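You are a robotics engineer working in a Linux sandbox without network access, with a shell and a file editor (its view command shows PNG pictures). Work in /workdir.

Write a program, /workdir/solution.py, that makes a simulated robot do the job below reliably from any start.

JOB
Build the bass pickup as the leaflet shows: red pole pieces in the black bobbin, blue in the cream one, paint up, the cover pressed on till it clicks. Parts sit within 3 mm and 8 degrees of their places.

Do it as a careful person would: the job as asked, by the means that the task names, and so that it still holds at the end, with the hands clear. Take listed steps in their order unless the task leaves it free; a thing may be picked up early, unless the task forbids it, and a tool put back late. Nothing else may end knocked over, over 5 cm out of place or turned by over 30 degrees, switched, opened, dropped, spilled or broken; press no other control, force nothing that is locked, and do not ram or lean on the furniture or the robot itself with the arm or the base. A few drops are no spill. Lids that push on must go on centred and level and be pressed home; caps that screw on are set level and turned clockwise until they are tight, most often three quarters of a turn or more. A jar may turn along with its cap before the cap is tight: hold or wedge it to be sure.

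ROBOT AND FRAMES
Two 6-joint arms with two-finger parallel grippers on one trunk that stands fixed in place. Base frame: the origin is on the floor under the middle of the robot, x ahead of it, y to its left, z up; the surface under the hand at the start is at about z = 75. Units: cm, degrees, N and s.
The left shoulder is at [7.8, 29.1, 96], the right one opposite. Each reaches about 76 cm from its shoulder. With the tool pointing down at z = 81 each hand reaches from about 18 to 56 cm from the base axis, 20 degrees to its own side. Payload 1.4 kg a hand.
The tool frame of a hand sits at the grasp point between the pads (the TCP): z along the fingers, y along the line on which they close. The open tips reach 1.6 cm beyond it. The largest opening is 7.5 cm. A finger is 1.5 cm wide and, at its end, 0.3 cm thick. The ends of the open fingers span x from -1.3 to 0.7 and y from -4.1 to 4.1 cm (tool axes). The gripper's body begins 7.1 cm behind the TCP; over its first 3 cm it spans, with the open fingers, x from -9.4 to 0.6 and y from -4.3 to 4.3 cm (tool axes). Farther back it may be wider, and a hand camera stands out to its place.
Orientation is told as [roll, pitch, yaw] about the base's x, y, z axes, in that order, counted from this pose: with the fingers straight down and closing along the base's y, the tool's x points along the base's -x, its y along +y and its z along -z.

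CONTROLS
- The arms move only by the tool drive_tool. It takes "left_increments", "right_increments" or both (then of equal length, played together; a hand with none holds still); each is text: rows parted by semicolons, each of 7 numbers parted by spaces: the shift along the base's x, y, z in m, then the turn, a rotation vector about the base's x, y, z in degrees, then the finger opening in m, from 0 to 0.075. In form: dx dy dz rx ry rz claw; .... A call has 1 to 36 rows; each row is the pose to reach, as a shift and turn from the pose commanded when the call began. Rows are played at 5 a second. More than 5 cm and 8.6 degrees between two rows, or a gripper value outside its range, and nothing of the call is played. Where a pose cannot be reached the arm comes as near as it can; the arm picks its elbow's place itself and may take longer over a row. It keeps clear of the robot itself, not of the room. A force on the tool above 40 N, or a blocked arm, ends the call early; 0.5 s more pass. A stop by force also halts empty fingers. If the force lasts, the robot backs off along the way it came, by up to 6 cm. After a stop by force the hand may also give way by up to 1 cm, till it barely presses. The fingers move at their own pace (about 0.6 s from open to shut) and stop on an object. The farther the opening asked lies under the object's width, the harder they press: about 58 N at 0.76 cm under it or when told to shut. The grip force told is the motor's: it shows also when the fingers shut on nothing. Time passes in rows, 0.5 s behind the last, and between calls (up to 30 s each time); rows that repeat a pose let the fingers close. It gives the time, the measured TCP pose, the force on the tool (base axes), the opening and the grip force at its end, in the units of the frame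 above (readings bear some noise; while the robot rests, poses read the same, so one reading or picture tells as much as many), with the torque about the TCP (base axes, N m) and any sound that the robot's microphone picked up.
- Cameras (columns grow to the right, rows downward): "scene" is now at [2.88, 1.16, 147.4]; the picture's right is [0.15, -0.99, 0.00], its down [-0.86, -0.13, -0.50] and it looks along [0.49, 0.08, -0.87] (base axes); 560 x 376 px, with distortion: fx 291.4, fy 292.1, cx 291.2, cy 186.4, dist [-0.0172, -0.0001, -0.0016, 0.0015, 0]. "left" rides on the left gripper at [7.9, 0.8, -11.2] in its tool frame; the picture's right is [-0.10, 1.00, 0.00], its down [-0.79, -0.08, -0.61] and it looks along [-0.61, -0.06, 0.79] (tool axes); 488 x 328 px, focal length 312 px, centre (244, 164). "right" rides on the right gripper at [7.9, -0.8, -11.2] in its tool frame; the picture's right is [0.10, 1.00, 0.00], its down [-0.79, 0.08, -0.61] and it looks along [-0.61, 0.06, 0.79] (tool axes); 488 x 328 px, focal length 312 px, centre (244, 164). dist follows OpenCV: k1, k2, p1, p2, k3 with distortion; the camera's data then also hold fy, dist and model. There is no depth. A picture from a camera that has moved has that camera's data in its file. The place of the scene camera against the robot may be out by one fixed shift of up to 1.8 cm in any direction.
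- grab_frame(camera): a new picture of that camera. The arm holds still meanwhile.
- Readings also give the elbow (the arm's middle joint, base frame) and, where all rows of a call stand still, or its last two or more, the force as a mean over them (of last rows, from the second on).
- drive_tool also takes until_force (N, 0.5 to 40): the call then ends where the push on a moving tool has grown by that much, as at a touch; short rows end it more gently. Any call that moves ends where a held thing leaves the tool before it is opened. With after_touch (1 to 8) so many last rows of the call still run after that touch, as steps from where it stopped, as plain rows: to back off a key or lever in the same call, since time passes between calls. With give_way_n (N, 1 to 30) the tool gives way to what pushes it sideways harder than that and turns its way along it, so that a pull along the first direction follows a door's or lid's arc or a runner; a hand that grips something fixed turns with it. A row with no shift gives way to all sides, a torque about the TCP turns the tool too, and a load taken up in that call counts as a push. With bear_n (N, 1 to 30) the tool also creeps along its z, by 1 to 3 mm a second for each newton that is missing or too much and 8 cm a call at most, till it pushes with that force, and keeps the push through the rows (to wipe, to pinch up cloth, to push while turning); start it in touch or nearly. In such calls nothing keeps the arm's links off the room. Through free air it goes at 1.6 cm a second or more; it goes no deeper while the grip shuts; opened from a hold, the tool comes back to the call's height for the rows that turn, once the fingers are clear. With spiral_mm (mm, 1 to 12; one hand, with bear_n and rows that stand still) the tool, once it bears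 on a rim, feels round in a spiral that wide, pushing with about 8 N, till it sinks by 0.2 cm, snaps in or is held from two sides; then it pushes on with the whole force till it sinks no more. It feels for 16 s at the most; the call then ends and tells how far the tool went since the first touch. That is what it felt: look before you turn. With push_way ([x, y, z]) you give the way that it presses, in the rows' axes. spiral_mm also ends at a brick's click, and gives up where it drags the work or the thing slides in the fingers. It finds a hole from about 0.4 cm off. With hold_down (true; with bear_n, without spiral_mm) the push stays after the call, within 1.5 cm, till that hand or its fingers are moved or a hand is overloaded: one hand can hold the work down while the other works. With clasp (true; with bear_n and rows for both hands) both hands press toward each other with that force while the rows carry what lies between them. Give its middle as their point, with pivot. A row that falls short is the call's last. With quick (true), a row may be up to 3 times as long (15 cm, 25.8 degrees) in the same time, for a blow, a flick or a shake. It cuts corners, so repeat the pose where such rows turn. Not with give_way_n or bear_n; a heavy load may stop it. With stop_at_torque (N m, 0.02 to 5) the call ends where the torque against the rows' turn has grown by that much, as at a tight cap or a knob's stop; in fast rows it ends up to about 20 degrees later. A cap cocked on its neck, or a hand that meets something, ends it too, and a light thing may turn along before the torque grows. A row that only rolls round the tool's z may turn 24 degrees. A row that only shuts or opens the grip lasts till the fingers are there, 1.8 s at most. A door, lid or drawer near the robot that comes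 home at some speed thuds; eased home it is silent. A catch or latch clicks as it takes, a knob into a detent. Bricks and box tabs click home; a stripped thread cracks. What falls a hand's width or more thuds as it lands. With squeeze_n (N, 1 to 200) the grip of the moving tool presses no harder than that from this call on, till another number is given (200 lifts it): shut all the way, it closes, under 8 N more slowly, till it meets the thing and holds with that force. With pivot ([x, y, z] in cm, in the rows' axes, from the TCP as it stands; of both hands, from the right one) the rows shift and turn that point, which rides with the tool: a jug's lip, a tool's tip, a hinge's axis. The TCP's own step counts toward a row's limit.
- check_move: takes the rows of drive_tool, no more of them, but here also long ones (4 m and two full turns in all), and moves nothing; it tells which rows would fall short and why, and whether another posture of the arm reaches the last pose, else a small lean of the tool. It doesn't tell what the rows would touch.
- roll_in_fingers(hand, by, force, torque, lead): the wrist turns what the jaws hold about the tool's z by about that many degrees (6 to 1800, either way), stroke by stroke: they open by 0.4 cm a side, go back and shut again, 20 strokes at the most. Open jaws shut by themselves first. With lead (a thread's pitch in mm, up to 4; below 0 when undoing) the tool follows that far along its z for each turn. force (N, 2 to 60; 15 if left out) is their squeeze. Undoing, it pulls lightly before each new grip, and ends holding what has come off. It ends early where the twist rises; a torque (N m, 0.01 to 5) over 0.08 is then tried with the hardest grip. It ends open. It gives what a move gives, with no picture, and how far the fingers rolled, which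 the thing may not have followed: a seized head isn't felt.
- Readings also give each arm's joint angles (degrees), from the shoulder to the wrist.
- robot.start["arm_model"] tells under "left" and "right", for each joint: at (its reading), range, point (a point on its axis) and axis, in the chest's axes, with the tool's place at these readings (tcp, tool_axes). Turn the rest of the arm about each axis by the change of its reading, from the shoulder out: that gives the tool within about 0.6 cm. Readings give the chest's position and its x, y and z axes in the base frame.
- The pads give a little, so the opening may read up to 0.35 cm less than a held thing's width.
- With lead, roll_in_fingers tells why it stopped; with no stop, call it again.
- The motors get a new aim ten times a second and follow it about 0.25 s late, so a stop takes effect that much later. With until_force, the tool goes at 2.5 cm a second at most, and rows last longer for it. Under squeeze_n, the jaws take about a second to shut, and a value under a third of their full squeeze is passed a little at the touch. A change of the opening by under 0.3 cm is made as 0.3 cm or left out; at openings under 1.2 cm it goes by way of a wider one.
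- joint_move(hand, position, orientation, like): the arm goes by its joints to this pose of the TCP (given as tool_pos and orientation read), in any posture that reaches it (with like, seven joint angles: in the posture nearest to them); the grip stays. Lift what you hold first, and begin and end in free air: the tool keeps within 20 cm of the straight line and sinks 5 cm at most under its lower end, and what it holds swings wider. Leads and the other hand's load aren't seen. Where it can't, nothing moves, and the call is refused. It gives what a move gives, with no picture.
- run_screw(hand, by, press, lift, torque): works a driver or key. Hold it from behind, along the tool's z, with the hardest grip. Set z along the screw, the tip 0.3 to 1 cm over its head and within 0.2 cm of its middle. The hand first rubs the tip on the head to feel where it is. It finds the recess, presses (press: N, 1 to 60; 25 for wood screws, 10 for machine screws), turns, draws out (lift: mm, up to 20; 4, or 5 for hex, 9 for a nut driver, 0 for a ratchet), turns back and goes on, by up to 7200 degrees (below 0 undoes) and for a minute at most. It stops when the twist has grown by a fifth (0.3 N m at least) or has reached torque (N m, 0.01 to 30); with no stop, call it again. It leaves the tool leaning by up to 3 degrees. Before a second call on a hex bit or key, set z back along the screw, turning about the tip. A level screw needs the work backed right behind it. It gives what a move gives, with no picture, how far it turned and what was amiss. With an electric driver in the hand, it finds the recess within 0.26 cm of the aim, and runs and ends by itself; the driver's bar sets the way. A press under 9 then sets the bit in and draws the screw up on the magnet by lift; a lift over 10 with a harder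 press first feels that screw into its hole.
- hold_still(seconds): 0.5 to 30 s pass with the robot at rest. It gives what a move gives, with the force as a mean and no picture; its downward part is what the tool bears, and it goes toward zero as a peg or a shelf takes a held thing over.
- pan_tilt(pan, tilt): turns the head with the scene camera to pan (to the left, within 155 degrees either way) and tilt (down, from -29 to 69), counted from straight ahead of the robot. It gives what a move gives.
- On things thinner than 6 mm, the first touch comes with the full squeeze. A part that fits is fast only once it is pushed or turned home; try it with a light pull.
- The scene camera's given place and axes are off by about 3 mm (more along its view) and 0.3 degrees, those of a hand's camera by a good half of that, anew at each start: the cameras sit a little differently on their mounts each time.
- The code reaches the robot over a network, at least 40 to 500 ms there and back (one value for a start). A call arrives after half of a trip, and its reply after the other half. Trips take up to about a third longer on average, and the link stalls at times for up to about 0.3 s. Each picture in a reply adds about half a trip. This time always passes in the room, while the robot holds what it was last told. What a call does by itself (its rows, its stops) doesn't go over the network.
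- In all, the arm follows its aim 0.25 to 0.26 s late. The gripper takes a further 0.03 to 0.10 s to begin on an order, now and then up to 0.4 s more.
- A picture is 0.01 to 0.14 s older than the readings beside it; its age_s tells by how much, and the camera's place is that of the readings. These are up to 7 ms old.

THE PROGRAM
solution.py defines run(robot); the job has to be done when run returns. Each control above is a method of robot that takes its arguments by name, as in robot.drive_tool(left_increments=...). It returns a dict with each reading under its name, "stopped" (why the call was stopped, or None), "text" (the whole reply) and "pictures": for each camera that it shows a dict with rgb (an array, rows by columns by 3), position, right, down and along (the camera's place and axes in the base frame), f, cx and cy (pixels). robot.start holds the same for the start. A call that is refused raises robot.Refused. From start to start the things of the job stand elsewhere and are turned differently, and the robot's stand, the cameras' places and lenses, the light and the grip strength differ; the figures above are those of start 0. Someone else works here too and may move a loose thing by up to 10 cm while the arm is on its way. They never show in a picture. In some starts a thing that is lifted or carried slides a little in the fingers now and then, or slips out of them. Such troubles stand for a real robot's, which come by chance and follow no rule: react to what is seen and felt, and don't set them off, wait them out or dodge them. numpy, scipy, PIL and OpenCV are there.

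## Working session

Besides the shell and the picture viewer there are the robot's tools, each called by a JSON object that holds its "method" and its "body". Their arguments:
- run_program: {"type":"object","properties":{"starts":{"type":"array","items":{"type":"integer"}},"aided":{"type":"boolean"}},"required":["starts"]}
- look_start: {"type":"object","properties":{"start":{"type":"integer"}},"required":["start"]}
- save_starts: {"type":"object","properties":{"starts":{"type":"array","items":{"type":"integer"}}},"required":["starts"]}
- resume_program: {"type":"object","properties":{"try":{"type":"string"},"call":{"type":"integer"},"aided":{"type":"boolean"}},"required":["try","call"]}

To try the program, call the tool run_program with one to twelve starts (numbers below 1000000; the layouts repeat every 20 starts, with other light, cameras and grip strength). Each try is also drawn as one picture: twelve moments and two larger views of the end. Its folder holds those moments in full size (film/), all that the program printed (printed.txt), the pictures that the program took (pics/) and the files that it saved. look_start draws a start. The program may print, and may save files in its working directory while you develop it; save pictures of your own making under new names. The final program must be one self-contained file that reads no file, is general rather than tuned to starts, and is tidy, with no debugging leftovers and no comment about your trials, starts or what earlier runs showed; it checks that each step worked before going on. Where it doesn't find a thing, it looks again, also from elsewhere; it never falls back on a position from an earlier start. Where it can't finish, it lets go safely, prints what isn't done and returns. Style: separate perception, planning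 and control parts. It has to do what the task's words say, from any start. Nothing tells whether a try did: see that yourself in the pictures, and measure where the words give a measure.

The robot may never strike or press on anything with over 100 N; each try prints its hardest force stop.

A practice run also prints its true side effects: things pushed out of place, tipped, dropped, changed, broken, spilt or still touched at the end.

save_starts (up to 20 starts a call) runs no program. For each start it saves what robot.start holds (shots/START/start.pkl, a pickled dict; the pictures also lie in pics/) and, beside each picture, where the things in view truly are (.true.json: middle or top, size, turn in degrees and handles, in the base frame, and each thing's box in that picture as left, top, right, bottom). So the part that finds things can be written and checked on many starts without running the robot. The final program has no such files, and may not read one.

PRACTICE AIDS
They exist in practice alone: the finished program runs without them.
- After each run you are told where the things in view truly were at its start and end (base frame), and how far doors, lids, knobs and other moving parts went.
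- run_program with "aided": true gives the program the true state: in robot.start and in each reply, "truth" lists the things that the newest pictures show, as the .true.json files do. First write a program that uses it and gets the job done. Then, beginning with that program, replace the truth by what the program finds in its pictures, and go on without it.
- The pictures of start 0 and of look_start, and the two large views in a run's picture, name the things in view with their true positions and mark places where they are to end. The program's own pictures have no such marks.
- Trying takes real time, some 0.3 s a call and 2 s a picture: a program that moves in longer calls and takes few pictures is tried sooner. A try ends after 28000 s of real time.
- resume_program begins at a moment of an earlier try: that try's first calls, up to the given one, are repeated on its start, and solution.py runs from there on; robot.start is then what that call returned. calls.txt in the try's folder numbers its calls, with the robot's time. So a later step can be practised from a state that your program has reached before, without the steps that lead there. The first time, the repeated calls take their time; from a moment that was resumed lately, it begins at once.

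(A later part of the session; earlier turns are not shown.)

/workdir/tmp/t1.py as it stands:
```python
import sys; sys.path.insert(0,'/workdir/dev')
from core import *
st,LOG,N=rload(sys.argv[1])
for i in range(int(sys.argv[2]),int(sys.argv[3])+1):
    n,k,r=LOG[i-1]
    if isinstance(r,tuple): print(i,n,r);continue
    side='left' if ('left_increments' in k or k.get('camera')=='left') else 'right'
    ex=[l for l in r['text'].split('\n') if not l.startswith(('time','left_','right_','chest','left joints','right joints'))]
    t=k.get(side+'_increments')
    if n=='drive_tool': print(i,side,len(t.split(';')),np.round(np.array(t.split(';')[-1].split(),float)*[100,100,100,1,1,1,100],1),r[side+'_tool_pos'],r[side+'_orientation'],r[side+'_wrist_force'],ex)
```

```bash
cd /workdir && cat src/j_assembly.py src/k_job.py
```

```text
# ======================================================================================
# Control: handling the parts
# ======================================================================================

class Aimer:
    """Chooses where to try next for a hole whose measured place may be a little off."""

    SCATTER = 0.05

    def __init__(self, capture):
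        self.capture = capture
        self.places = np.random.default_rng(0).normal(size=(400, 2)) * np.repeat([0.04, 0.12], 200)[:, None]
        self.weights = np.ones(len(self.places))
        self.offset = np.zeros(2)

    def missed(self, offset):
        self.weights *= 1 - 0.85 * np.exp(-0.5 * ((self.places - offset) ** 2).sum(1) / self.capture ** 2)
        apart = ((self.places[:, None] - self.places) ** 2).sum(2)
        self.offset = self.places[(np.exp(-0.5 * apart / (self.capture ** 2 + self.SCATTER ** 2)) @ self.weights).argmax()]


class Assembler(Workshop):
    """Takes parts, sets them down and puts them in their places."""

    def track(self, part, found, picture):
        """Brings a loose part's pose up to date from one picture, near the pose it was found in.
        Gives False if the picture speaks against its being there."""
        lean = 1.0 if part.tilt > 3 else 0.2
        spread = pole_spread(part, 0.25, 0.1) if part.kind == "pole" else (0.25, 0.25, 0.1, lean, lean, 2)
        fit = follow(part.at(found), picture, spread, self.scene.around(part))
        say('track', tw(fit.x), fit.matched, fit.shown, round(getattr(fit, 'paint', 0), 2))
        if fit.seen:
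            part.pose = fit.pose
        return fit.seen or fit.shown < 60

    def pick(self, part, hand, pose, opening):
        """Grips a loose part with the hand at a pose, and lifts it."""
        found, grip, up = part.pose, part.pose.inv @ pose, upward(pose)
        lift = next((h for h in (1.2, 1.6, 2.0, 2.5, 3.0) if self.scene.clearance([pose.shifted(up * h)], opening) > 0.7
                     and (pose(TIP) + up * h)[2] > part.top + 0.5), 3.0)
        hand.aim = pose
        self.travel(hand, pose.shifted(up * (lift + 1)), opening)
        aim = pose.shifted(up * lift)
        hand.descend(aim, 1.0)
        if not self.track(part, found, self.look(hand)):
            raise Trouble(f"the {part} isn't where it was")
        hand.learn(aim)
        free_thrust = hand.upthrust
        for slack in (0, 0.03, 0.06, 0.1, 0.15):
            aim = part.pose @ grip
            hand.descend(aim, lift)
            self.track(part, found, self.look(hand))
            error = hand.pose(TIP) - (part.pose @ grip)(TIP)
            say('pick error', error * 10, 'lag', hand.lag * 10, 'thrust', hand.upthrust - free_thrust)
            resting = hand.upthrust - free_thrust > 3.5
            if np.hypot(*error[:2]) < 0.18 + slack and -0.12 - slack < error[2] < (0.3 if resting else 0.12 + slack):
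                break
            hand.learn(aim.shifted(EZ * error[2] * resting), 0.8)
        else:
            raise Trouble(f"the {hand.side} hand doesn't get to the {part}")
        grasp = hand.pose.inv @ part.pose
        hand.grip(HANDLING[part.kind].squeeze)
        hand.load, hand.grasp = part, self.squared(part, grasp, hand.width)
        self.look(hand)
        hand.shift(up * 2.0, 0.5)
        self.look(hand)

    @staticmethod
    def squared(part, grasp, width):
        """The pose in the hand that the closing fingers push a part into."""
        held = part.at(grasp)
        axis = grasp.R[:, 2 if part.kind == "pole" else 1]
        R = turn_onto(axis, axis * ([0, 1, 0] if part.kind == "pole" and by_the_ends(grasp) else [1, 0, 1])) @ grasp.R
        if part.kind != "pole" and width < 2 * part.half[0] + 0.04:
            R = turn_onto(R[:, 0], EY * np.sign(R[1, 0])) @ R
        return Pose(R, held.middle * [1, 0, 1] + R[:, 2] * part.half[2])

    def let_go(self, hand, opening):
        hand.release(opening)
        hand.shift(upward(hand.pose) * 3.0, 0.6)

    def set_down(self, hand):
        """Puts the held part on a free spot of the board, to be gripped anew."""
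        part = hand.load
        self.look(hand)
        goal = self.planner.set_down(hand, part, hand.grasp)
        if goal is None:
            raise Trouble(f"no room to set the {part} down")
        aim = goal @ hand.grasp.inv
        say('set down', goal.p, round(part.at(goal).tilt), 'pitch', self.planner.standing_pitch(hand.grasp))
        self.travel(hand, aim.shifted(EZ * 2.0))
        hand.descend(aim.shifted(EZ * 0.6), 1.4)
        self.look(hand)
        hand.learn(aim.shifted(EZ * 0.6))
        height = part.at(aim @ hand.grasp).solid().surface()[:, 2].min()
        hand.descend(aim.shifted(-EZ * (height + 0.1)), 1.8)
        self.look(hand)
        say('down', part.solid().surface()[:, 2].min(), round(part.tilt), hand.lag)
        self.let_go(hand, hand.loosened)

    def put_aside(self, hand):
        """Sets the held part down: by sight, else by feel, else it is let go where it is."""
        for way in (self.set_down, self.set_down_blind, self.back_off):
            with contextlib.suppress(Trouble):
                if hand.load:
                    way(hand)

    def set_down_blind(self, hand):
        self.travel(hand, self.planner.dropping(hand))
        free_lag = hand.lag
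        while hand.lag < free_lag + 0.3 and hand.pose(TIP)[2] > 0.5:
            hand.shift(-EZ * 0.3, 0.15)
        hand.load.pose = hand.pose @ hand.grasp
        self.let_go(hand, hand.loosened)

    @staticmethod
    def back_off(hand):
        """Opens the fingers and rises from wherever the hand is, away from the robot's body."""
        for step in (lambda: hand.release(hand.loosened),
                     lambda: hand.shift(EZ * 2), lambda: hand.shift(np.array([1.5, 0, 3]))):
            with contextlib.suppress(Trouble):
                step()

    def insert(self, hand, slot):
        """Tries the held part on its place until it goes in, and lets it go there. Gives whether it did."""
        part, handling = hand.load, HANDLING[slot.kind]
        planned = None
        for each in self.hands:
            each.clicked = False
        for _ in range(14):
            if planned is None or not self.alike(planned, hand.grasp):
                choice, planned = self.planner.insertion(hand, part, hand.grasp, slot), hand.grasp
                if choice is None:
                    return False
                goal, aimer = choice[1], Aimer(handling.capture)
                free_lag = self.line_up(hand, goal.shifted(EZ * handling.rim))
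                continue
            aimed = part.at(goal.shifted(np.r_[aimer.offset, handling.rim]))
            aim = aimed.pose @ hand.grasp.inv
            hand.descend(aim, 1.7, handling.push)
            picture = self.look(hand)
            sunk, held_up = aimed.top - part.top, hand.lag - free_lag
            say('PECK', (part.foot - slot.foot) * 10, 'sunk', sunk * 10, 'lag', held_up * 10, tw(goal.twist_to(part.pose))[3:], 'aim', aimer.offset * 10)
            landed = picture.on_level(picture.project(part.foot), aimed.foot[2]) if part.kind == "pole" else part.foot
            if sunk > 0.4 * handling.push > held_up and self.lower(hand, slot, goal):
                return True
            if part.kind == "pole" and 0.05 < abs(sunk) < 0.4:
                hand.grasp = hand.pose.inv @ part.pose.shifted(landed - part.foot)
            yaw = part.pose.twist_to(goal)[5] * (part.kind != "pole")
            aimer.missed((landed - slot.foot)[:2])
            miss = (aim @ hand.grasp)((0, 0, -2 * part.half[2])) - landed
            hand.trim = hand.trim + 0.6 * np.r_[miss[:2], 0, 0, 0, yaw]
            say('   ray', (landed - slot.foot)[:2] * 10)
        return False

    @staticmethod
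    def alike(grasp, other):
        return np.linalg.norm(grasp.p - other.p) < 0.35 and angle_between(grasp.R[:, 2], other.R[:, 2]) < 4

    def line_up(self, hand, pose):
        """Learns how the hand must be aimed to bring the held part down on a pose. Gives its lag in free air."""
        self.travel(hand, pose.shifted(EZ * 2.4) @ hand.grasp.inv)
        for height in (1.0, 0.3):
            aim = pose.shifted(EZ * height) @ hand.grasp.inv
            hand.descend(aim, 1.5)
            self.look(hand)
            say('trial', tw(pose.twist_to(hand.load.pose)), 'lag', hand.lag * 10)
            hand.learn(aim)
        return hand.lag

    def lower(self, hand, slot, goal):
        """Takes a part that has entered its place down as far as the fingers allow, and lets it go."""
        part, handling = hand.load, HANDLING[slot.kind]
        height = self.planner.release_height(goal @ hand.grasp.inv, slot, part) or handling.rim - 0.55
        way = part.pose.p[2] - goal.p[2] - height
        if way > 0.1:
            hand.shift(-EZ * way, 0.2)
            self.look(hand)
        say('lowered', height, tw(goal.twist_to(part.pose)), hand.lag * 10, extra(hand.reply))
        if part.pose.p[2] - goal.p[2] > min(height + 0.35, handling.rim - 0.4):
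            return False
        self.let_go(hand, handling.release)
        part.pose = goal
        return True

    def press(self, part, height, force, along=0.0):
        """Pushes a part that sits too high down with the closed finger tips, until it clicks or
        the force is reached. Gives the hand that did it."""
        plan = self.planner.pressing(part, part.pose.p + [0, along, height])
        if plan is None:
            raise Trouble(f"the {part} can't be pressed")
        _, hand, pose = plan
        aim = pose.shifted(EZ * 0.5)
        self.travel(hand, aim.shifted(EZ * 2), 0)
        for _ in range(2):
            hand.descend(aim, 1.5)
            self.look(hand)
            hand.learn(aim)
        above = hand.command
        try:
            while not hand.clicked and hand.push < force and above.p[2] - hand.command.p[2] < 6:
                hand.shift(-EZ * 0.4, 0.2)
                say('press', hand.lag * 10, hand.pose(TIP), hand.reply[hand.side + '_wrist_force'], extra(hand.reply))
        finally:
            hand.play(paced([hand.command, above.shifted(EZ * 2.5)], 0.8))
        return hand


# ======================================================================================
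# The job
# ======================================================================================

class Job(Assembler):
    """Works through the leaflet, checks each step, and begins afresh where one goes wrong."""

    STEPS_PER_PART, TROUBLES_PER_PART = 30, 9

    def __init__(self, robot):
        super().__init__(robot)
        self.slots = slots()
        self.stale, self.audited, self.latched = True, False, False

    def loose(self):
        return [part for part in self.scene.parts if not part.fitted]

    def empty_slots(self):
        fitted = [part for part in self.scene.parts if part.fitted]
        return [slot for slot in self.slots if not any(slot.matches(part, 0.1) for part in fitted)]

    def review(self):
        """Looks over the whole table. Loose parts that sit in their places count as fitted."""
        self.take_stock(self.empty_slots())
        for slot, part in itertools.product(self.empty_slots(), self.loose()):
            if slot.matches(part, 0.2):
                part.pose, part.fitted = slot.pose, True
        self.stale = False
        self.audit()

    def place_views(self):
        """Slanting pictures of the baseplate, which show how high the parts on it sit."""
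        return self.close_views(1.5 * EZ, 19, ((-45, -14), (0, -14), (45, -14)))

    def audit(self):
        """Checks the fitted parts from several sides, and presses down those that sit too high."""
        fitted = [part for part in self.scene.parts if part.fitted]
        pictures = self.place_views() if fitted else []
        for part in fitted if all(part.kind != "cover" for part in fitted) else []:
            height = height_in_place(part, pictures, self.scene)
            if 0.22 < height < np.inf:
                self.press(part, height, 8)
                pictures = self.place_views()
                height = height_in_place(part, pictures, self.scene)
            if height > 0.35:
                self.scene.parts.remove(part)
                self.stale = True
        if self.stale:
            raise Trouble("a part has left its place")
        self.audited = True

    def fit(self, hand, slot):
        """Puts the held part in its slot and checks that it is there; else sets it down for a new grip."""
        part = hand.load
        self.audited = False
        if not self.insert(hand, slot):
            return self.set_down(hand)
        part.fitted = True
        if part.kind != "cover" and not height_in_place(part, [self.look(hand)], self.scene) < 0.25:
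            self.audit()

    def fetch(self, parts, slot):
        """Takes the handiest of the parts to a slot, or off the baseplate if there is none."""
        plans = {part: self.planner.grip(part, slot) for part in parts}
        part = min(parts, key=lambda p: (p.sureness >= 0.5, plans[p][0] if plans[p] else np.inf))
        if part.sureness < (0.5 if plans[part] and (part.kind != "pole" or part.tilt < 3) else 1):
            return self.inspect(part)
        if not plans[part]:
            raise Trouble(f"the {part} can't be gripped")
        _, hand, pose, opening = plans[part]
        say('PLAN', str(part), part.middle, hand.side, plans[part][0], 'yaw', round(np.degrees(np.arctan2(-pose.R[1, 0], -pose.R[0, 0]))), 'pitch', round(np.degrees(np.arcsin(pose.R[2, 0]))), 'roll', round(np.degrees(np.arcsin(pose.R[2, 1]))), opening)
        part.sureness = 0.0
        self.pick(part, hand, pose, opening)
        if slot:
            self.fit(hand, slot)
        else:
            self.set_down(hand)

    def latch(self):
        """Presses the cover until it has clicked and sits on the baseplate."""
        cover = next(part for part in self.scene.parts if part.kind == "cover")
        for force, along in ((25, 0), (34, 0), (34, 3.0), (34, -3.0)):
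            height = height_in_place(cover, self.place_views(), self.scene)
            if height > 0.9:
                self.scene.parts.remove(cover)
                self.stale = True
                raise Trouble("the cover isn't in its place")
            self.latched = any(hand.clicked for hand in self.hands)
            if self.latched:
                return
            self.press(cover, 0.2, force, along)
        raise Trouble("the cover doesn't click")

    def advance(self):
        """Takes the next step toward the finished pickup."""
        slot = next(iter(self.empty_slots()), None)
        wanted = [part for part in self.loose() if str(part) == str(slot)]
        intruders = [part for part in self.loose()
                     if (np.abs(part.solid().surface()[:, :2]) < np.add(PLATE_HALF, 0.1)).all(1).any()]
        if slot is None:
            self.latch()
        elif self.stale:
            self.review()
        elif intruders:
            self.fetch([max(intruders, key=lambda part: part.top)], None)
        elif not wanted:
            self.stale = True
            raise Trouble(f"no {slot} is to be seen")
        elif slot.kind == "cover" and not self.audited:
            self.audit()
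        else:
            self.fetch(wanted, slot)

    def recover(self):
        """Notes where the work failed, and frees the hands of what they hold."""
        for hand in self.hands:
            if hand.aim:
                self.planner.failures.append((hand, hand.aim))
            if hand.load and hand.holds:
                self.put_aside(hand)
            elif hand.load:
                self.scene.parts.remove(hand.load)
                hand.load, self.stale = None, True

    def withdraw(self):
        """Takes both hands out of the way."""
        for hand in sorted(self.hands, key=lambda h: h.pose.p[2]):
            for _ in range(3):
                try:
                    self.park(hand)
                except Trouble as trouble:
                    say('UNSAFE', trouble)
                    self.back_off(hand)

    def work(self):
        steps, troubles, fewest = 0, 0, len(self.slots)
        while not self.latched and steps < self.STEPS_PER_PART and troubles < self.TROUBLES_PER_PART:
            steps += 1
            for hand in self.hands:
                hand.aim = None
            try:
                self.advance()
            except Trouble as trouble:
                print(f"Trying again: {trouble}.")
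                troubles += 1
                self.stale |= troubles % 3 == 2
                self.recover()
            if len(self.empty_slots()) < fewest:
                steps, troubles, fewest = 0, 0, len(self.empty_slots())
        self.withdraw()
        undone = [f"{slot} not fitted" for slot in self.empty_slots()] + ["cover not latched"] * (not self.latched)
        print("Not done: " + ", ".join(undone) + "." if undone else "The pickup is built.")


def run(robot):
    Job(robot).work()
```

```bash
cd /workdir && cat src/h_control.py src/i_workshop.py
```

```text
# ======================================================================================
# Control: one hand
# ======================================================================================

def paced(poses, step):
    """Rows along a chain of poses, about `step` cm or 2.5 * step degrees apart, that begin and end gently."""
    twists = np.array([a.twist_to(b) for a, b in zip(poses, poses[1:])])
    lengths = np.maximum(np.linalg.norm(twists[:, :3], axis=1) / step,
                         np.degrees(np.linalg.norm(twists[:, 3:], axis=1)) / min(2.5 * step, 6))
    marks = np.r_[0, np.cumsum(lengths + 1e-6)]
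    share = np.linspace(0, 1, int(marks[-1]) + 2)[1:]
    places = np.interp((share + share * share * (3 - 2 * share)) / 2 * marks[-1], marks, np.arange(len(poses)))
    return [poses[k].nudged(twists[k] * (place - k))
            for place in places for k in [min(int(place), len(twists) - 1)]]


class Hand:
    """An arm with its gripper and camera. Poses are true poses in the board's frame, apart from
    commands, which are in the robot's own terms."""

    FULL_OPENING = 7.5
    STIFFNESS = 10.0  # N for each cm of lag
    TRAIL = np.array([0, 0, -0.2, 0, 0, 0])
    WIGGLE = np.radians([1.2, 0, 0, 0, 1.5, 1.5])

    def __init__(self, robot, side, calibration):
        self.robot, self.side, self.calibration = robot, side, calibration
        self.model = calibration.arms[side]
        self.chain = self.model.chain
        self.q = self.chain.q0
        self.opening = self.FULL_OPENING
        self.correction, self.trim = np.zeros(6), self.TRAIL
        self.load = self.grasp = self.aim = None
        self.parked = self.calibrated = self.clicked = False
        self.read(robot.start)
        self.command = self.measured

    def read(self, reply):
        self.reply = reply
        self.clicked |= bool(re.search("snap|click", str(reply.get("heard"))))
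        axes = Rotation.from_euler("xyz", reply[f"{self.side}_orientation"], degrees=True)
        self.measured = Pose(axes.as_matrix() @ TOOL_DOWN, reply[f"{self.side}_tool_pos"])
        self.width = reply[f"{self.side}_grip_width"]
        self.upthrust = reply[f"{self.side}_wrist_force"][2]
        self.update_joints(self.measured)

    def update_joints(self, tool):
        read = np.radians(self.reply[f"{self.side}_joint angles"])[Chain.MOVING]
        q = self.chain.solve(tool, read)
        self.q = read if q is None else q

    @property
    def pose(self):
        """Where the hand is, going by the readings and the last picture."""
        return (self.calibration.board.inv @ self.model.hand(self.q)).nudged(self.correction)

    @property
    def deck(self):
        return DECK.placed(self.calibration.board.inv)

    @property
    def lag(self):
        """How far the hand stays above its command."""
        return self.measured.p[2] - self.command.p[2]

    @property
    def push(self):
        """About how hard the hand presses down."""
        return self.lag * self.STIFFNESS

    @property
    def holds(self):
        """Whether the fingers are kept apart by about as much as their load is wide."""
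        return self.opening == 0 and self.width > 2 * self.load.half[0] - 0.4

    @property
    def loosened(self):
        """An opening that frees what the fingers hold."""
        return min(self.width + 1.3, self.FULL_OPENING)

    def locate(self, camera):
        self.correction = np.zeros(6)
        self.correction = self.pose.twist_to(camera @ self.model.camera_on_hand().inv)

    def joints_for(self, goal, seed=None):
        return self.model.readings_for(self.calibration.board @ goal, seed)

    def commands_for(self, goals):
        commands, q = [], self.q
        for goal in goals:
            q = self.joints_for(goal, q)
            if q is None or self.chain.margin(q) < -1:
                raise Trouble(f"the {self.side} hand can't reach there")
            commands.append(self.chain.pose(q))
        return commands

    def play(self, commands, openings=None, **options):
        """Plays commands as rows; raises Trouble if they are cut short."""
        openings = np.broadcast_to(self.opening if openings is None else openings, len(commands))
        self.parked = False
        for first in range(0, len(commands), 36):
            rows = []
            for command, width in zip(commands[first:first + 36], openings[first:]):
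                twist = self.command.twist_to(command)
                rows.append(" ".join(f"{v:.6f}" for v in (*twist[:3] / 100, *np.degrees(twist[3:]), width / 100)))
            try:
                self.read(self.robot.drive_tool(**{f"{self.side}_increments": ";".join(rows)}, **options))
            except self.robot.Refused as refusal:
                raise Trouble(f"a move was refused: {refusal}")
            self.command, self.opening = command, width
            if "out of reach" in self.reply["text"]:
                self.command = self.measured.nudged(self.TRAIL)
                raise Trouble(f"the {self.side} hand fell short of its goal")
            if "commanded pose is now" in self.reply["text"]:
                self.command = self.measured
            if self.reply["stopped"]:
                raise Trouble(f"the {self.side} hand was stopped: {self.reply['stopped']}")

    def sweep(self, q_goal):
        """Takes the joints evenly to q_goal."""
        q_now = self.chain.solve(self.command, self.q)
        q_now = self.q if q_now is None else q_now
        poses = [self.chain.pose(q_now + (q_goal - q_now) * s) for s in np.linspace(0, 1, 21)]
        self.play(paced([self.command] + poses[1:], 3.2) + poses[-1:])

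    def rows_along(self, route, goal):
        """Rows that rise to a route, follow it and come down on a goal."""
        *route, goal = self.commands_for(route + [goal])
        rows = paced([self.command, route[0]], 1.0)
        return len(rows), rows + paced(route, 2.0 if self.load else 3.0) + paced([route[-1], goal], 1.2)

    def shift(self, shift, step=0.7):
        self.play(paced([self.command, self.command.shifted(self.calibration.board.R @ shift)], step))

    def descend(self, aim, lift, beyond=0.0):
        """Rises to `lift` above a pose, shakes the upright joints to one side of their friction,
        and comes down on the pose, so that it lands alike each time; then goes on by `beyond`."""
        self.aim, up, goal = aim, upward(aim), aim.nudged(self.trim)
        heights = np.r_[lift, np.arange(0.7, lift - 0.2, 0.45)[::-1], 0.4, 0.2, 0.05, 0.05]
        heights = np.r_[heights, -np.linspace(0, beyond, 5)[1:], -beyond] if beyond else np.r_[heights[:-2], 0, 0]
        top, *down = self.commands_for([goal.shifted(up * h) for h in heights])
        rows = [self.command.shifted(up * max(0, (top.p - self.command.p) @ up))]
        aside = self.chain.pose(self.chain.solve(top, self.q) + self.WIGGLE)
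        self.play(paced([self.command] + rows, 0.8) + rows + paced(rows + [aside], 2.5) + [aside, top, top] + down)

    def learn(self, aim, gain=1.0):
        """Corrects later descents by how far the hand is from its aim."""
        self.trim = self.trim + gain * self.pose.twist_to(aim)
        if np.linalg.norm(self.trim[:3]) > 2.0:
            raise Trouble(f"the {self.side} hand doesn't follow its aim")

    def grip(self, squeeze):
        self.play([self.command] * 6, 0, squeeze_n=squeeze)

    def release(self, opening):
        self.load = None
        self.play([self.command] * 4, opening)

    def snap(self):
        """A new picture with the robot's own parts masked out, placed by the readings."""
        picture = Picture(self.robot.grab_frame(camera=self.side)["pictures"][self.side])
        self.update_joints(picture.camera @ self.model.read_mount.inv)
        picture.camera = self.pose @ self.model.camera_on_hand()
        return picture.without(self.model.fingers(self.width)).behind(self.deck)
# ======================================================================================
# Control: getting about and looking
# ======================================================================================

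class Workshop:
    """Both hands and what they know of the table."""

    # Views of the left half, as x and y of the point in view, distance, yaw and pitch.
    SURVEY = [(-9, 12, 31, 0, 8), (-9, 27, 31, 0, 8), (0, 27, 31, 0, 2), (9, 25, 31, 0, -4), (9, 9, 31, -15, -4),
              (0, 9, 31, -15, 2), (0, 2, 26, -85, 0), (-2, 17, 27, -60, -12), (-1, 20, 28, 65, 0)]
    SEARCH = [(-6, 36, 28, 20, 12), (4, 36, 28, 20, 8), (12, 32, 26, 60, 0), (12, 18, 24, 75, 0), (11, 20, 24, -75, 0),
              (11, 6, 24, -80, 0), (-9, 20, 24, -75, 10), (-9, 3, 24, -80, 10), (0, 0, 22, -20, 20)]

    def __init__(self, robot):
        self.robot = robot
        self.calibration = Calibration(robot.start)
        self.hands = [Hand(robot, side, self.calibration) for side in SIDES]
        self.scene = Scene()
        self.planner = Planner(self.scene, self.hands)
        self.volume = Volume()
        self.board_found = False

    @staticmethod
    def outward(hand):
        return 1 if hand.side == "left" else -1

    def go_high(self, hand, position, pitch=0.0):
        """Moves high above the table to a place given in the robot's own terms, if it can."""
        x, y, z = position
        q = hand.chain.solve(Pose(tool_axes(0, pitch), (x, y * self.outward(hand), z)))
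        if q is not None and hand.chain.margin(q) > 1:
            hand.sweep(q)

    def park(self, hand):
        if hand.parked:
            return
        if hand.calibrated:
            self.travel(hand, self.calibration.board.inv @ Pose(tool_axes(), (22, 42 * self.outward(hand), 100)))
        else:
            self.go_high(hand, (22, 42, 100))
        hand.parked = True

    def travel(self, hand, goal, opening=None):
        """Takes the hand to a pose through free air, with the other hand out of the way."""
        if self.board_found and goal.p[2] < 22:
            self.park(self.hands[hand is self.hands[0]])
        opening = hand.opening if opening is None else opening
        route = self.planner.route(hand, goal, max(opening, hand.opening, hand.width))
        if route is None:
            raise Trouble(f"no free way for the {hand.side} hand")
        rising, rows = hand.rows_along(route, goal)
        hand.correction, hand.trim = np.zeros(6), hand.TRAIL
        hand.play(rows, [hand.opening] * rising + [opening] * (len(rows) - rising))

    def look(self, hand):
        """A new picture, placed by the landmarks in it. What the hand holds is measured anew;
        an empty hand's calibration is improved."""
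        picture = hand.snap()
        if hand.load:
            self.measure_grasp(hand, picture)
        loose = [part.solid() for part in self.scene.parts if not part.fitted]
        fit = self.calibration.observe(hand.side, picture.hiding(loose, 3), hand.q,
                                       self.scene.landmarks(picture.camera.p), learn=not hand.load)
        if np.linalg.norm(picture.camera.p - fit.camera.p) > 0.4 or not fit.good: say('LOOK', fit.matched, fit.shown, tw(picture.camera.twist_to(fit.camera)))
        if fit.good:
            picture.camera = fit.camera
        hand.locate(picture.camera)
        if hand.load:
            hand.load.pose = hand.pose @ hand.grasp
        return picture

    @staticmethod
    def measure_grasp(hand, picture):
        """Finds the held part in the fingers, also if it has slid."""
        frame = picture.camera @ hand.model.camera_on_hand().inv
        held = hand.load.at(frame @ hand.grasp)
        steady = follow(held, picture, (0.06, 0.02, 0.03, 0.3, 0.3, 0.4), (), frame, True)
        slid = follow(held, picture, (0.3, 0.05, 0.35, 1 if held.kind == "pole" else 5, 8, 2), (), frame, True)
        fit = slid if slid.score > steady.score + 6 + 0.05 * slid.shown else steady
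        if ALL or fit is slid or fit.share < 0.6 or np.abs(fit.x[:3]).max() > 0.05: say('grasp', 'SLID' * (fit is slid), tw(fit.x), fit.matched, fit.shown, round(getattr(fit, 'paint', 0), 2), round(steady.score), round(slid.score), tw(slid.x), hand.width)
        if not hand.holds or not fit.seen:
            raise Trouble(f"the {hand.load} isn't in the fingers as it should be")
        hand.load.pose, hand.grasp = fit.pose, frame.inv @ fit.pose

    def find_board(self, hand):
        """Looks for a rack from high up, and begins the arm's calibration on it."""
        places = [((x, y, 98), pitch) for y in (18, 11, 24) for x, pitch in ((28, 4), (21, 8), (35, 0))]
        if self.board_found:
            x, y, _ = self.calibration.board(RACK_AT[SIDES.index(hand.side)] + (0,))
            places.insert(0, ((x - 2, abs(y), 98), 0))
        for number, (position, pitch) in enumerate(places):
            self.go_high(hand, position, pitch)
            picture = Picture(self.robot.grab_frame(camera=hand.side)["pictures"][hand.side])
            hand.update_joints(picture.camera @ hand.model.read_mount.inv)
            if number == 0:
                hand.model.measure_mount([Picture(self.robot.start["pictures"][hand.side]), picture], hand.width)
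            picture = picture.without(hand.model.fingers(hand.width))
            fits = [self.calibration.match(hand.side, picture, hand.q, guess)
                    for guess in self.calibration.guesses(hand.side, picture, hand.q)]
            fit = max(fits, key=lambda f: f.matched - 0.4 * f.shown, default=None)
            if fit and fit.share > 0.7 and fit.matched > 90:
                self.calibration.update(hand.side, fit.x, fit.information)
                self.board_found = hand.calibrated = True
                return
        raise Trouble(f"the {hand.side} camera doesn't find the work board")

    def views(self, hand, shots):
        """Pictures of points, each from about a distance, yaw and pitch, as far as the hand can go there."""
        pictures = []
        for shot in shots:
            pose = self.planner.view(hand, *shot)
            if pose:
                self.travel(hand, pose, hand.FULL_OPENING)
                pictures.append(self.look(hand))
        return pictures

    def survey(self, hand, shots):
        """Pictures of this hand's half of the table, from which the arm is calibrated as well."""
        if not hand.calibrated:
            self.park(self.hands[hand is self.hands[0]])
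            self.find_board(hand)
        side = self.outward(hand)
        return self.views(hand, [(np.array([x, y * side, 0]), distance, yaw * side, pitch)
                                 for x, y, distance, yaw, pitch in shots])

    def close_views(self, point, distance=22, sides=((-75, 8), (0, 12), (75, 8))):
        """Pictures of a point from several sides (yaw and pitch), by the nearer hand."""
        hand = min(self.hands, key=lambda h: np.linalg.norm(self.calibration.board(point) - h.chain.points[0]))
        return self.views(hand, [(point, distance, bearing(hand, point) + yaw, pitch) for yaw, pitch in sides])

    def take_stock(self, wanted):
        """Finds the wanted parts on the table anew, and looks from elsewhere for those that don't show."""
        pictures = []
        for shots in (self.SURVEY, self.SEARCH):
            for hand in self.hands:
                pictures += self.survey(hand, shots)
            self.scene.parts[:] = [part for part in self.scene.parts if part.fitted]
            if all([self.identify(slot, pictures) for slot in sorted(wanted, key=lambda s: -s.half[0])]):
                break

    def identify(self, like, pictures):
        """Adds one more part of a kind to the scene, with closer looks where it is doubtful."""
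        part = self.find(like, pictures)
        for _ in range(2):
            if part and part.sureness < 0.6 and like.kind != "pole":
                pictures += self.close_views(part.middle)
                part = self.find(like, pictures, part.pose)
        if part and part.sureness > 0.4:
            self.scene.parts.append(part)
            say('found', str(part), part.middle, round(part.tilt), float(part.sureness))
        return part in self.scene.parts

    def find(self, like, pictures, *expected):
        if like.kind == "pole":
            return find_pole(like.colour, pictures, self.scene, self.volume)
        return find_block(like.kind, pictures, self.scene, self.volume, expected)

    def inspect(self, part):
        """Measures from close by how a loose part lies."""
        pictures = self.close_views(part.middle)
        self.scene.parts.remove(part)
        found = self.find(part, pictures, part.pose)
        if not found or found.colour != part.colour or found.sureness < 0.45:
            raise Trouble(f"the {part} isn't where it was")
        say('inspected', str(part), found.middle, found.middle - part.middle, round(found.tilt), found.pose.R[:, 2], float(found.sureness))
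        found.sureness = 1.0
        self.scene.parts.append(found)
```

```bash
cd /workdir && sed -n 1,400p runs/027_start16/say.txt | awk -F'[][]' '$2>=41 && $2<=105' | cut -c1-200; ls runs/027_start16; cat tmp/pics.py
```

```text
[41] found black cover [  4.03 -16.52   1.05] 0 0.82
[41] found cream bobbin [ 3.55 25.67  0.6 ] 0 0.83
[41] found black bobbin [ 6.27 16.57  0.6 ] 0 0.75
[41] found red pole [-6.56  6.88  1.05] 0 0.89
[41] found red pole [-2.09 31.12  0.05] 0 0.88
[41] found red pole [-8.71 18.03  1.05] 0 0.87
[41] found red pole [-5.29 25.89  1.05] 0 0.85
[41] found blue pole [ -4.29 -24.49   1.05] 0 0.9
[41] found blue pole [  8.48 -23.6    1.05] 0 0.88
[41] found blue pole [ 11.25 -17.2    0.05] 0 0.86
[41] found blue pole [-11.79 -10.     0.05] 0 0.85
[41] PLAN black bobbin [ 6.27 16.57  0.6 ] left 31.68 yaw -90 pitch -30 roll 0 3.6
[45] LOOK 146 179 [-5.9  1.7 -2.5  0.3  0.9 -0.4]
[45] track [ 0.  -1.2 -1.9  0.1  0.  -0.4] 189 220 0
[47] LOOK 43 111 [ 3.7  7.4  2.   0.3 -1.5  1.2]
[47] track [10.1 -1.9 -0.9  0.1 -0.   1.6] 106 229 0
[47] pick error [ 4.79 -0.    1.38] lag 2.8 thrust -0.8
[49] LOOK 114 168 [-2.  -7.1  0.1  0.1  0.1 -0.4]
[49] track [-7.1 -1.9 -0.5  0.   0.  -0.9] 78 234 0
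[49] pick error [-6.69 -8.73 -0.61] lag 1.56 thrust -0.5
[51] LOOK 82 153 [ 0.1 -2.5  0.   0.1  0.1 -0.5]
[51] track [-1.4 -7.7 -0.6 -0.   0.  -3.1] 177 234 0
[51] pick error [ 1.89  5.7  -1.92] lag 1.41 thrust -0.4
[53] LOOK 42 129 [ 5.4 11.5  4.1  0.2 -1.5  1.2]
[53] track [ 9.2  2.4 -1.6 -0.   0.  -1.8] 81 217 0
[53] pick error [ 4.47  0.39 -1.  ] lag 0.36 thrust -1.5
[55] LOOK 56 177 [ 6.7  2.7  1.  -0.6 -1.5  0.2]
[55] track [ 1.8 -9.8  0.6  0.1  0.  -2.6] 138 207 0
[55] pick error [-12.8   -0.46   6.85] lag 11.39 thrust 11.2
[55] TROUBLE Trying again: the left hand doesn't get to the black bobbin. ['fetch', 'pick']
[57] LOOK 84 89 [-1.3  2.2 -3.3  0.4  1.   0. ]
[61] LOOK 25 71 [ 2.2  1.3 -1.8  0.3 -1.3  0.1]
[61] inspected black bobbin [ 1.29 16.5   0.6 ] [-5.16  0.92 -0.06] 0 [-0. -0.  1.] 0.45
[61] PLAN black bobbin [ 1.29 16.5   0.6 ] left 19.66 yaw 73 pitch -30 roll 0 3.6
[64] track [ 5.4  3.1  1.1 -0.   0.  -1.1] 62 234 0
[64] TROUBLE Trying again: the black bobbin isn't where it was. ['fetch', 'pick']
[101] found black cover [  4.03 -16.51   1.05] 0 0.85
[101] found cream bobbin [ 3.54 25.67  0.6 ] 0 0.86
[101] found black bobbin [-0.5  17.16  0.6 ] 0 0.8
[101] found red pole [-6.56  6.9   1.05] 0 0.9
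[101] found red pole [-8.7  18.05  1.05] 0 0.89
[101] found red pole [-2.11 31.13  0.05] 0 0.87
[101] found red pole [-5.29 25.89  1.05] 0 0.86
[101] found blue pole [  8.49 -23.61   1.05] 0 0.92
[101] found blue pole [ 11.23 -17.18   0.05] 0 0.9
[101] found blue pole [ -4.28 -24.53   1.05] 0 0.89
[101] found blue pole [-11.79  -9.95   0.05] 0 0.85
[101] PLAN black bobbin [-0.5  17.16  0.6 ] left 25.83 yaw -109 pitch -30 roll 0 3.6
[105] track [-0.4 -1.1 -0.5 -0.2  0.   0.3] 213 234 0
calls.txt
film
film.png
log.pkl
pics
printed.txt
say.txt
solution.py
import sys; sys.path.insert(0,'/workdir/dev')
from core import *
# pics.py run cols zoom w h gamma idx...   (call numbers; a-b ranges), crop around the tips
run=sys.argv[1];cols=int(sys.argv[2]);z=float(sys.argv[3]);w,h=int(sys.argv[4]),int(sys.argv[5]);gam=float(sys.argv[6])
st,LOG,N=rload(run);ims=[]
for a in sys.argv[7:]:
    r=[int(x) for x in a.split('-')]
    for i in range(r[0],min(r[-1],len(LOG))+1):
        if LOG[i-1][0]!='grab_frame': continue
        im=cv2.imdecode(list(LOG[i-1][2]['pictures'].values())[0]['rgb'],1)[::-1,::-1,::-1].copy()
        if w<488: im=cv2.getRectSubPix(im,(w,h),(243.5,min(215,327.5-h/2)))
        im=cv2.resize((255*(im/255.)**gam).astype(np.uint8),None,fx=z,fy=z,interpolation=cv2.INTER_CUBIC if z>1 else cv2.INTER_AREA)
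        cv2.putText(im,str(i),(3,14),0,0.5,(0,255,255),1);ims.append(im)
tile(ims,cols);print(len(ims))
```

```bash
cd /workdir && python3 tmp/pics.py 027_start16 3 1 488 328 0.8 45-64 && cat runs/027_start16/printed.txt | head -30
```

```text
10
[55] the left hand doesn't get to the black bobbin.
[64] the black bobbin isn't where it was.
[416] the black cover can't be pressed.
[422] the black cover can't be pressed.
[428] the black cover can't be pressed.
[434] the black cover can't be pressed.
[440] the black cover can't be pressed.
[446] the black cover can't be pressed.
[452] the black cover can't be pressed.
[458] the black cover can't be pressed.
[464] the black cover can't be pressed.
Not done: cover not latched.
```

View /workdir/tmp/a.png

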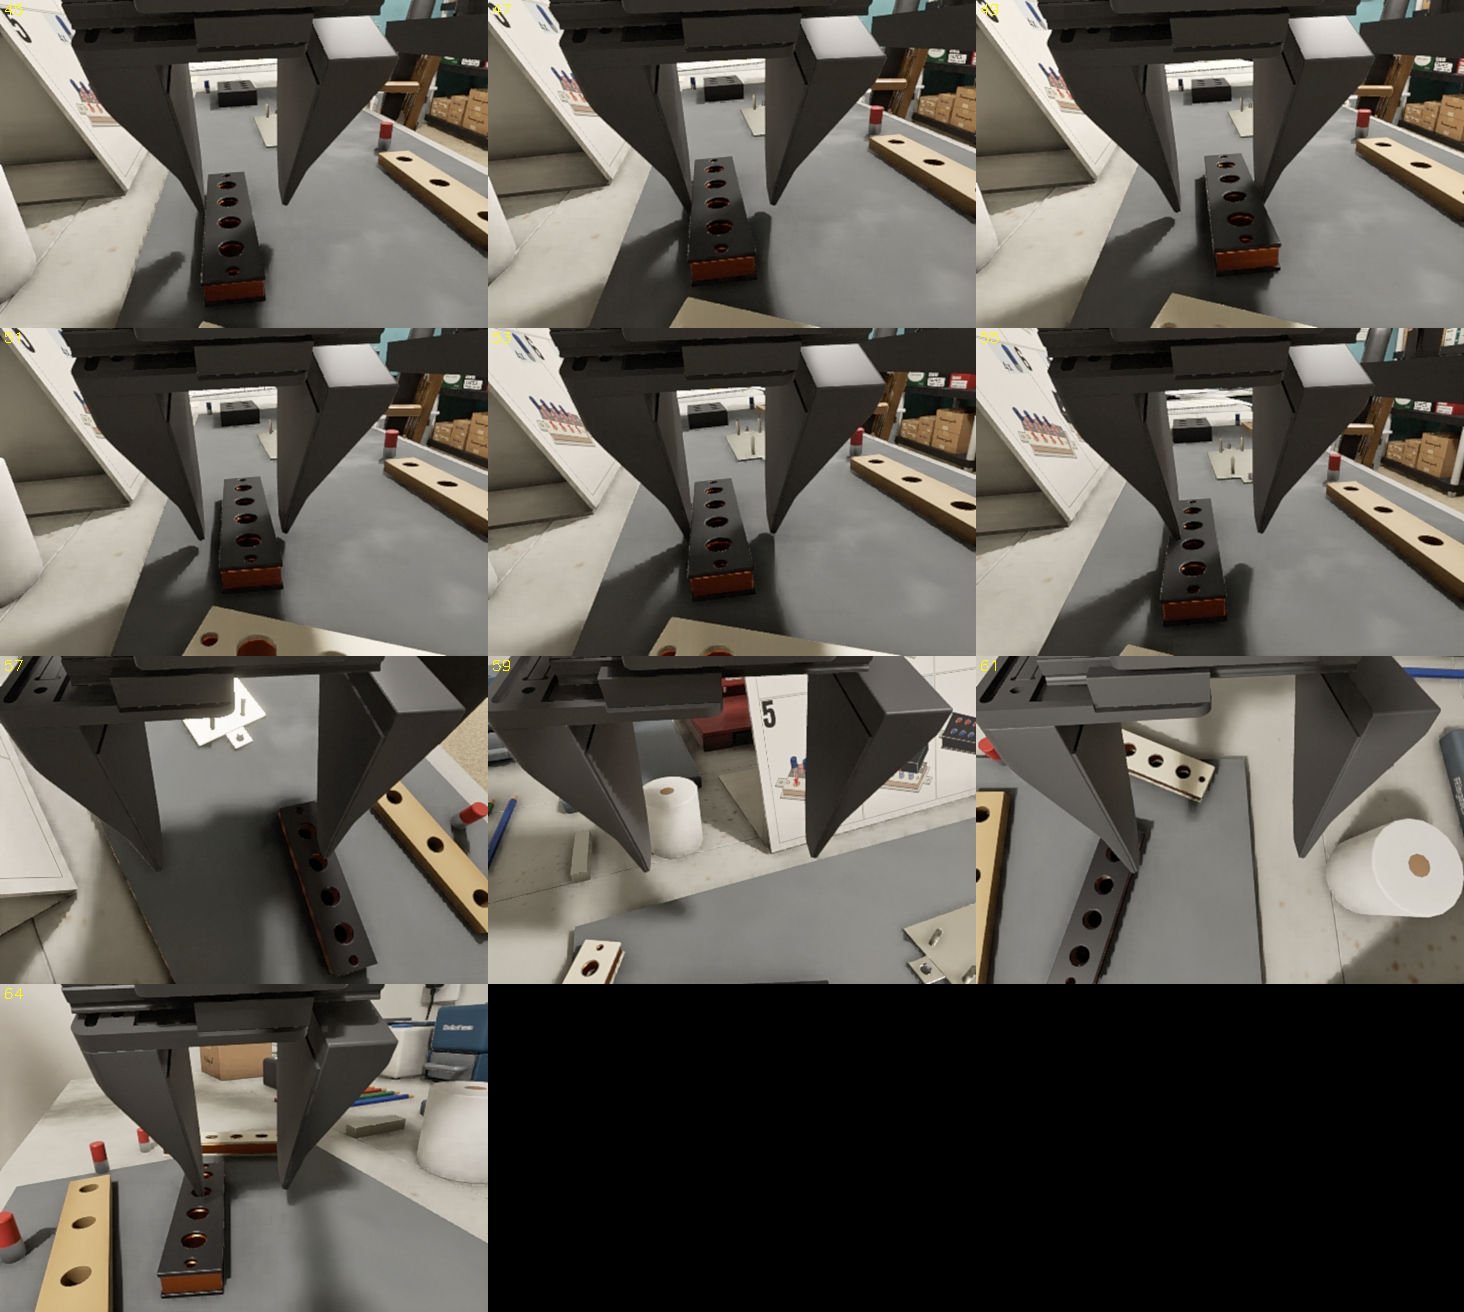

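```bash
cd /workdir && cat tmp/t6.py; python3 tmp/t6.py 027_start16 42 64 left; python3 tmp/t1.py 027_start16 54 57 | cut -c1-1500; cat src/d_calibration.py
```

```text
import sys; sys.path.insert(0,'/workdir/dev')
from core import *
st,LOG,N=rload(sys.argv[1]);side=sys.argv[4]
print(st['arm_model'][side]['range'])
for i in range(int(sys.argv[2]),int(sys.argv[3])+1):
    n,k,r=LOG[i-1]
    if n=='drive_tool': print(i,r[side+'_joint angles'],r[side+'_wrist_force'],r[side+'_torque'],r[side+'_elbow'])
[[-148.0, 173.0], [-88.0, 118.0], [0.0, 0.0], [2.0, 175.0], [-88.0, 88.0], [2.0, 178.0], [-118.0, 118.0]]
42 [-30.3, -7.6, 0.0, 108.8, 84.9, 90.0, -30.8] [0.7, 0.7, -0.5] [-0.01, -0.03, 0.06] [4.7, 29.21, 122.2]
43 [6.0, 70.1, 0.0, 37.1, 76.2, 60.8, -83.7] [13.8, -0.8, -2.2] [0.05, 0.02, 0.07] [32.7, 27.19, 105.0]
44 [6.2, 70.0, 0.0, 38.2, 74.4, 60.8, -84.1] [-2.9, -0.8, 2.3] [0.12, 0.07, 0.03] [32.59, 27.09, 105.1]
46 [6.1, 75.8, 0.0, 28.9, 77.0, 60.2, -84.4] [0.6, -0.3, 1.5] [0.1, 0.07, 0.07] [33.39, 27.11, 102.5]
48 [6.1, 73.4, 0.0, 34.4, 75.1, 59.5, -84.5] [-12.5, 0.0, 1.8] [-0.02, 0.04, 0.04] [33.1, 27.1, 103.51]
50 [5.6, 74.1, 0.0, 32.8, 74.9, 60.5, -84.6] [-11.8, 0.0, 1.9] [0.1, 0.14, 0.06] [33.29, 27.31, 103.19]
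52 [6.0, 77.7, 0.0, 25.4, 79.3, 60.2, -87.7] [4.5, -1.1, 0.8] [0.08, 0.07, 0.03] [33.6, 27.12, 101.6]
54 [5.8, 75.2, 0.0, 28.1, 80.9, 58.3, -87.5] [-8.7, 4.0, 13.5] [0.02, -0.59, -0.08] [33.4, 27.22, 102.71]
56 [25.1, 71.1, 0.0, 35.9, 79.3, 105.4, -92.5] [1.8, -0.9, -3.2] [-0.1, 0.05, 0.04] [30.41, 18.6, 104.6]
58 [12.6, 59.5, 0.0, 42.5, 68.9, 90.5, -1.5] [-0.8, 0.7, 1.6] [0.07, -0.07, -0.09] [30.1, 24.6, 109.42]
60 [-2.7, 72.5, 0.0, 36.0, 77.6, 66.9, 88.2] [8.8, 0.8, -0.2] [0.07, -0.04, -0.08] [33.18, 31.31, 103.9]
62 [18.9, 56.4, 0.0, 63.0, 67.0, 119.5, 90.8] [-3.8, 0.5, -2.1] [-0.06, -0.04, 0.02] [28.71, 22.2, 110.59]
63 [19.0, 57.1, 0.0, 63.2, 66.4, 120.5, 91.3] [-1.1, -0.6, 2.6] [0.06, -0.01, 0.06] [28.92, 22.11, 110.31]
54 left 12 [-0.3 -0.   0.1 -0.1  0.8  0.3  3.6] [56.02, 19.9, 79.15] [-6.6, -31.4, -90.2] [-8.7, 4.0, 13.5] []
56 left 14 [ -1.3  -3.3   3.5  45.  -11.8 -27.6   7.5] [54.9, 16.67, 81.0] [-7.2, 15.0, -119.4] [1.8, -0.9, -3.2] []
# ======================================================================================
# Perception: where the hands truly are
# ======================================================================================

SIDES = ("left", "right")


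class ArmModel:
    """Turns an arm's readings into the true pose of its hand and camera.

    Its 12 parameters are six joint offsets, the sag of three joints under gravity, and a turn
    of the camera on its mount. The camera's place on the hand is measured from the fingers."""

    SPREAD = np.radians([1.0, 1.5, 1.5, 2.0, 2.0, 2.0, 1.0, 1.0, 1.0, 0.2, 0.2, 0.2])
    PLAY = np.radians([0.35, 0.25, 0.25, 0.35, 0.4, 0.35])

    def __init__(self, start, side):
        self.side = side
        self.chain = Chain(start, side)
        self.read_mount = self.chain.tool0.inv @ camera_pose(start["pictures"][side])
        self.mount = Pose(self.read_mount.R, CAMERA_AT[side])
        self.params = np.zeros(len(self.SPREAD))

    def loads(self, q):
        """Gravity's lever on the three joints that carry the arm, each about 1 at full stretch."""
        tool, points, axes = self.chain.frames(q)
        masses = np.array([(points[1] + points[2]) / 2, (points[2] + points[3]) / 2,
                           (points[4] + tool.p) / 2])
        levers = [np.cross(masses[j - 1:] - points[j], -EZ).sum(0) @ axes[j] for j in (1, 2, 3)]
        return np.array(levers) / [100, 40, 10]

    def errors(self, loads, params=None):
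        params = self.params if params is None else params
        return params[:6] + np.r_[0, loads * params[6:9], 0, 0]

    def camera_on_hand(self, params=None):
        """The mount, turned about the finger tips so that these keep their place in the picture."""
        R = turn((self.params if params is None else params)[9:])
        return Pose(R, TIP - R @ TIP) @ self.mount

    def hand(self, q, play=0.0):
        """True pose of the hand at joint readings q."""
        return self.chain.pose(q + self.errors(self.loads(q)) + play)

    def readings_for(self, goal, seed=None, play=0.0):
        """Joint readings at which the hand truly is at goal, or None."""
        q = self.chain.solve(goal, seed)
        return None if q is None else q - self.errors(self.loads(q)) - play

    def fingers(self, opening):
        """The fingers and the gripper's body as convex solids in the camera's frame."""
        groups = [("near", "near_out", "far", "knee", "heel", "back"),
                  ("knee", "shoulder", "root", "root_top", "heel", "back")]
        solids = [finger_points(g, sign, opening) for g in groups for sign in (1, -1)]
        solids.append(box_corners((-1.0, -7.5, -8.0), (0.8, 7.5, -5.6)))
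        return [self.mount.inv(solid) for solid in solids]

    def measure_mount(self, pictures, opening):
        """Finds the camera's place on the hand from the outline of the open fingers."""
        edges = finger_edges(opening)
        views = [(p, edges, lambda x: self.mount.shifted(x).inv) for p in pictures]
        fit = fit_edges(views, np.eye(3) / 0.3 ** 2, (12, 6, 3, 2))
        self.mount = self.mount.shifted(fit.x)
        return fit


class Calibration:
    """Kalman filter over both arms' parameters and the board's place (x, y, z, yaw), fed by the
    edges of the board, its racks and the baseplate in each picture."""

    def __init__(self, start):
        self.arms = {side: ArmModel(start, side) for side in SIDES}
        self.state = np.zeros(28)
        self.state[26] = TABLE_Z + BOARD_THICK
        spread = np.r_[ArmModel.SPREAD, ArmModel.SPREAD, 30, 30, 0.3, 0.3]
        self.covariance = np.diag(spread ** 2)

    @staticmethod
    def board_at(state):
        return Pose(turn(EZ * state[-1]), state[-4:-1])

    @property
    def board(self):
        return self.board_at(self.state)

    @staticmethod
    def indices(side):
        return np.r_[12 * SIDES.index(side) + np.arange(12), 24:28]

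    def prior(self, side):
        """Information on one arm's parameters, the board's place and the play of the joints."""
        own = self.indices(side)
        information = np.diag(np.r_[np.zeros(16), ArmModel.PLAY ** -2])
        information[:16, :16] = np.linalg.inv(self.covariance[np.ix_(own, own)])
        return information

    def viewer(self, side, q):
        """The board as the camera sees it, as a function of changes to what prior() covers."""
        arm, base = self.arms[side], self.state[self.indices(side)]
        loads = arm.loads(q)

        def place(x):
            state = base + x[:16]
            hand = arm.chain.pose(q + arm.errors(loads, state[:12]) + x[16:])
            return (hand @ arm.camera_on_hand(state[:12])).inv @ self.board_at(state)
        return place

    def update(self, side, change, information):
        """Takes over the result of a fit that began from prior(side)."""
        own = self.indices(side)
        before = self.covariance[np.ix_(own, own)]
        gain = self.covariance[:, own] @ np.linalg.inv(before)
        self.state = self.state + gain @ change[:16]
        self.covariance = self.covariance - gain @ (before - np.linalg.inv(information)[:16, :16]) @ gain.T
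        for name, arm in self.arms.items():
            arm.params = self.state[self.indices(name)[:12]]

    def match(self, side, picture, q, guess):
        """Fits the board's edges in a picture, beginning from a guess of the changes."""
        return fit_edges([(picture, BOARD_EDGES, self.viewer(side, q))], self.prior(side), (10, 6, 3, 2, 2), guess)

    def observe(self, side, picture, q, landmarks, learn):
        """Finds landmarks in a picture, learns from a good match, and gives the fit its camera."""
        place = self.viewer(side, q)
        fit = track_edges((picture, landmarks, place), self.prior(side))
        fit.good = fit.share > (0.45 if fit.matched > 120 else 0.6) and fit.matched >= 15
        fit.camera = place(fit.x).inv
        if learn and fit.share > 0.7 and fit.matched >= 60:
            self.update(side, fit.x, fit.information)
        return fit

    def guesses(self, side, picture, q):
        """Changes that would lay one of the model's racks on a wooden strip in the picture."""
        place, prior = self.viewer(side, q), self.prior(side)
        for outline in wooden_strips(picture):
            for x, y in RACK_AT:
                corners = np.array([[x + sx * RACK_HALF[0], y + sy * RACK_HALF[1], RACK_TOP]
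                                    for sx, sy in STRIP_CORNERS])
                change = np.zeros(len(prior))
                change[12:14] = (picture.on_level(outline, self.board.p[2] + RACK_TOP)
                                 - self.board(corners)).mean(0)[:2]
                for _ in range(4):
                    now = picture.pixels(place(change)(corners)).ravel()
                    J = np.array([picture.pixels(place(change + 1e-4 * e)(corners)).ravel() - now
                                  for e in np.eye(len(prior))]).T / 1e-4 / 2.5
                    change += np.linalg.solve(prior + J.T @ J,
                                              J.T @ (outline.ravel() - now) / 2.5 - prior @ change)
                if change @ prior @ change < 40:
                    yield change


STRIP_CORNERS = ((1, 1), (1, -1), (-1, -1), (-1, 1))


def wooden_strips(picture):
    """Pixel corners of yellow strips that have the size of a rack."""
    red, green, blue = np.moveaxis(picture.balanced, 2, 0)
    yellowness = (red - blue) / (red + 10) * (green > 0.6 * red) * (picture.clear > 0)
    level = TABLE_Z + BOARD_THICK + RACK_TOP
    found = []
    for threshold in (0.2, 0.28, 0.14, 0.38, 0.09):
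        mask = cv2.morphologyEx((yellowness > threshold).astype(np.uint8), cv2.MORPH_OPEN, np.ones((5, 5)))
        for contour in cv2.findContours(mask, cv2.RETR_EXTERNAL, cv2.CHAIN_APPROX_NONE)[0]:
            box = cv2.minAreaRect(picture.on_level(contour[:, 0], level)[:, :2].astype(np.float32))
            width, length = sorted(box[1])
            known = any(np.hypot(*np.subtract(box[0], middle)) < 1 for middle in found)
            if not known and abs(length / (2 * RACK_HALF[1]) - 1) < 0.15 and 1.7 < width < 3.6:
                corners = cv2.boxPoints(box)
                order = [np.argmax((corners - box[0]) @ [sx * 6, sy]) for sx, sy in STRIP_CORNERS]
                if len(set(order)) == 4:
                    found.append(box[0])
                    yield picture.project(np.c_[corners[order], np.full(4, level)])
```

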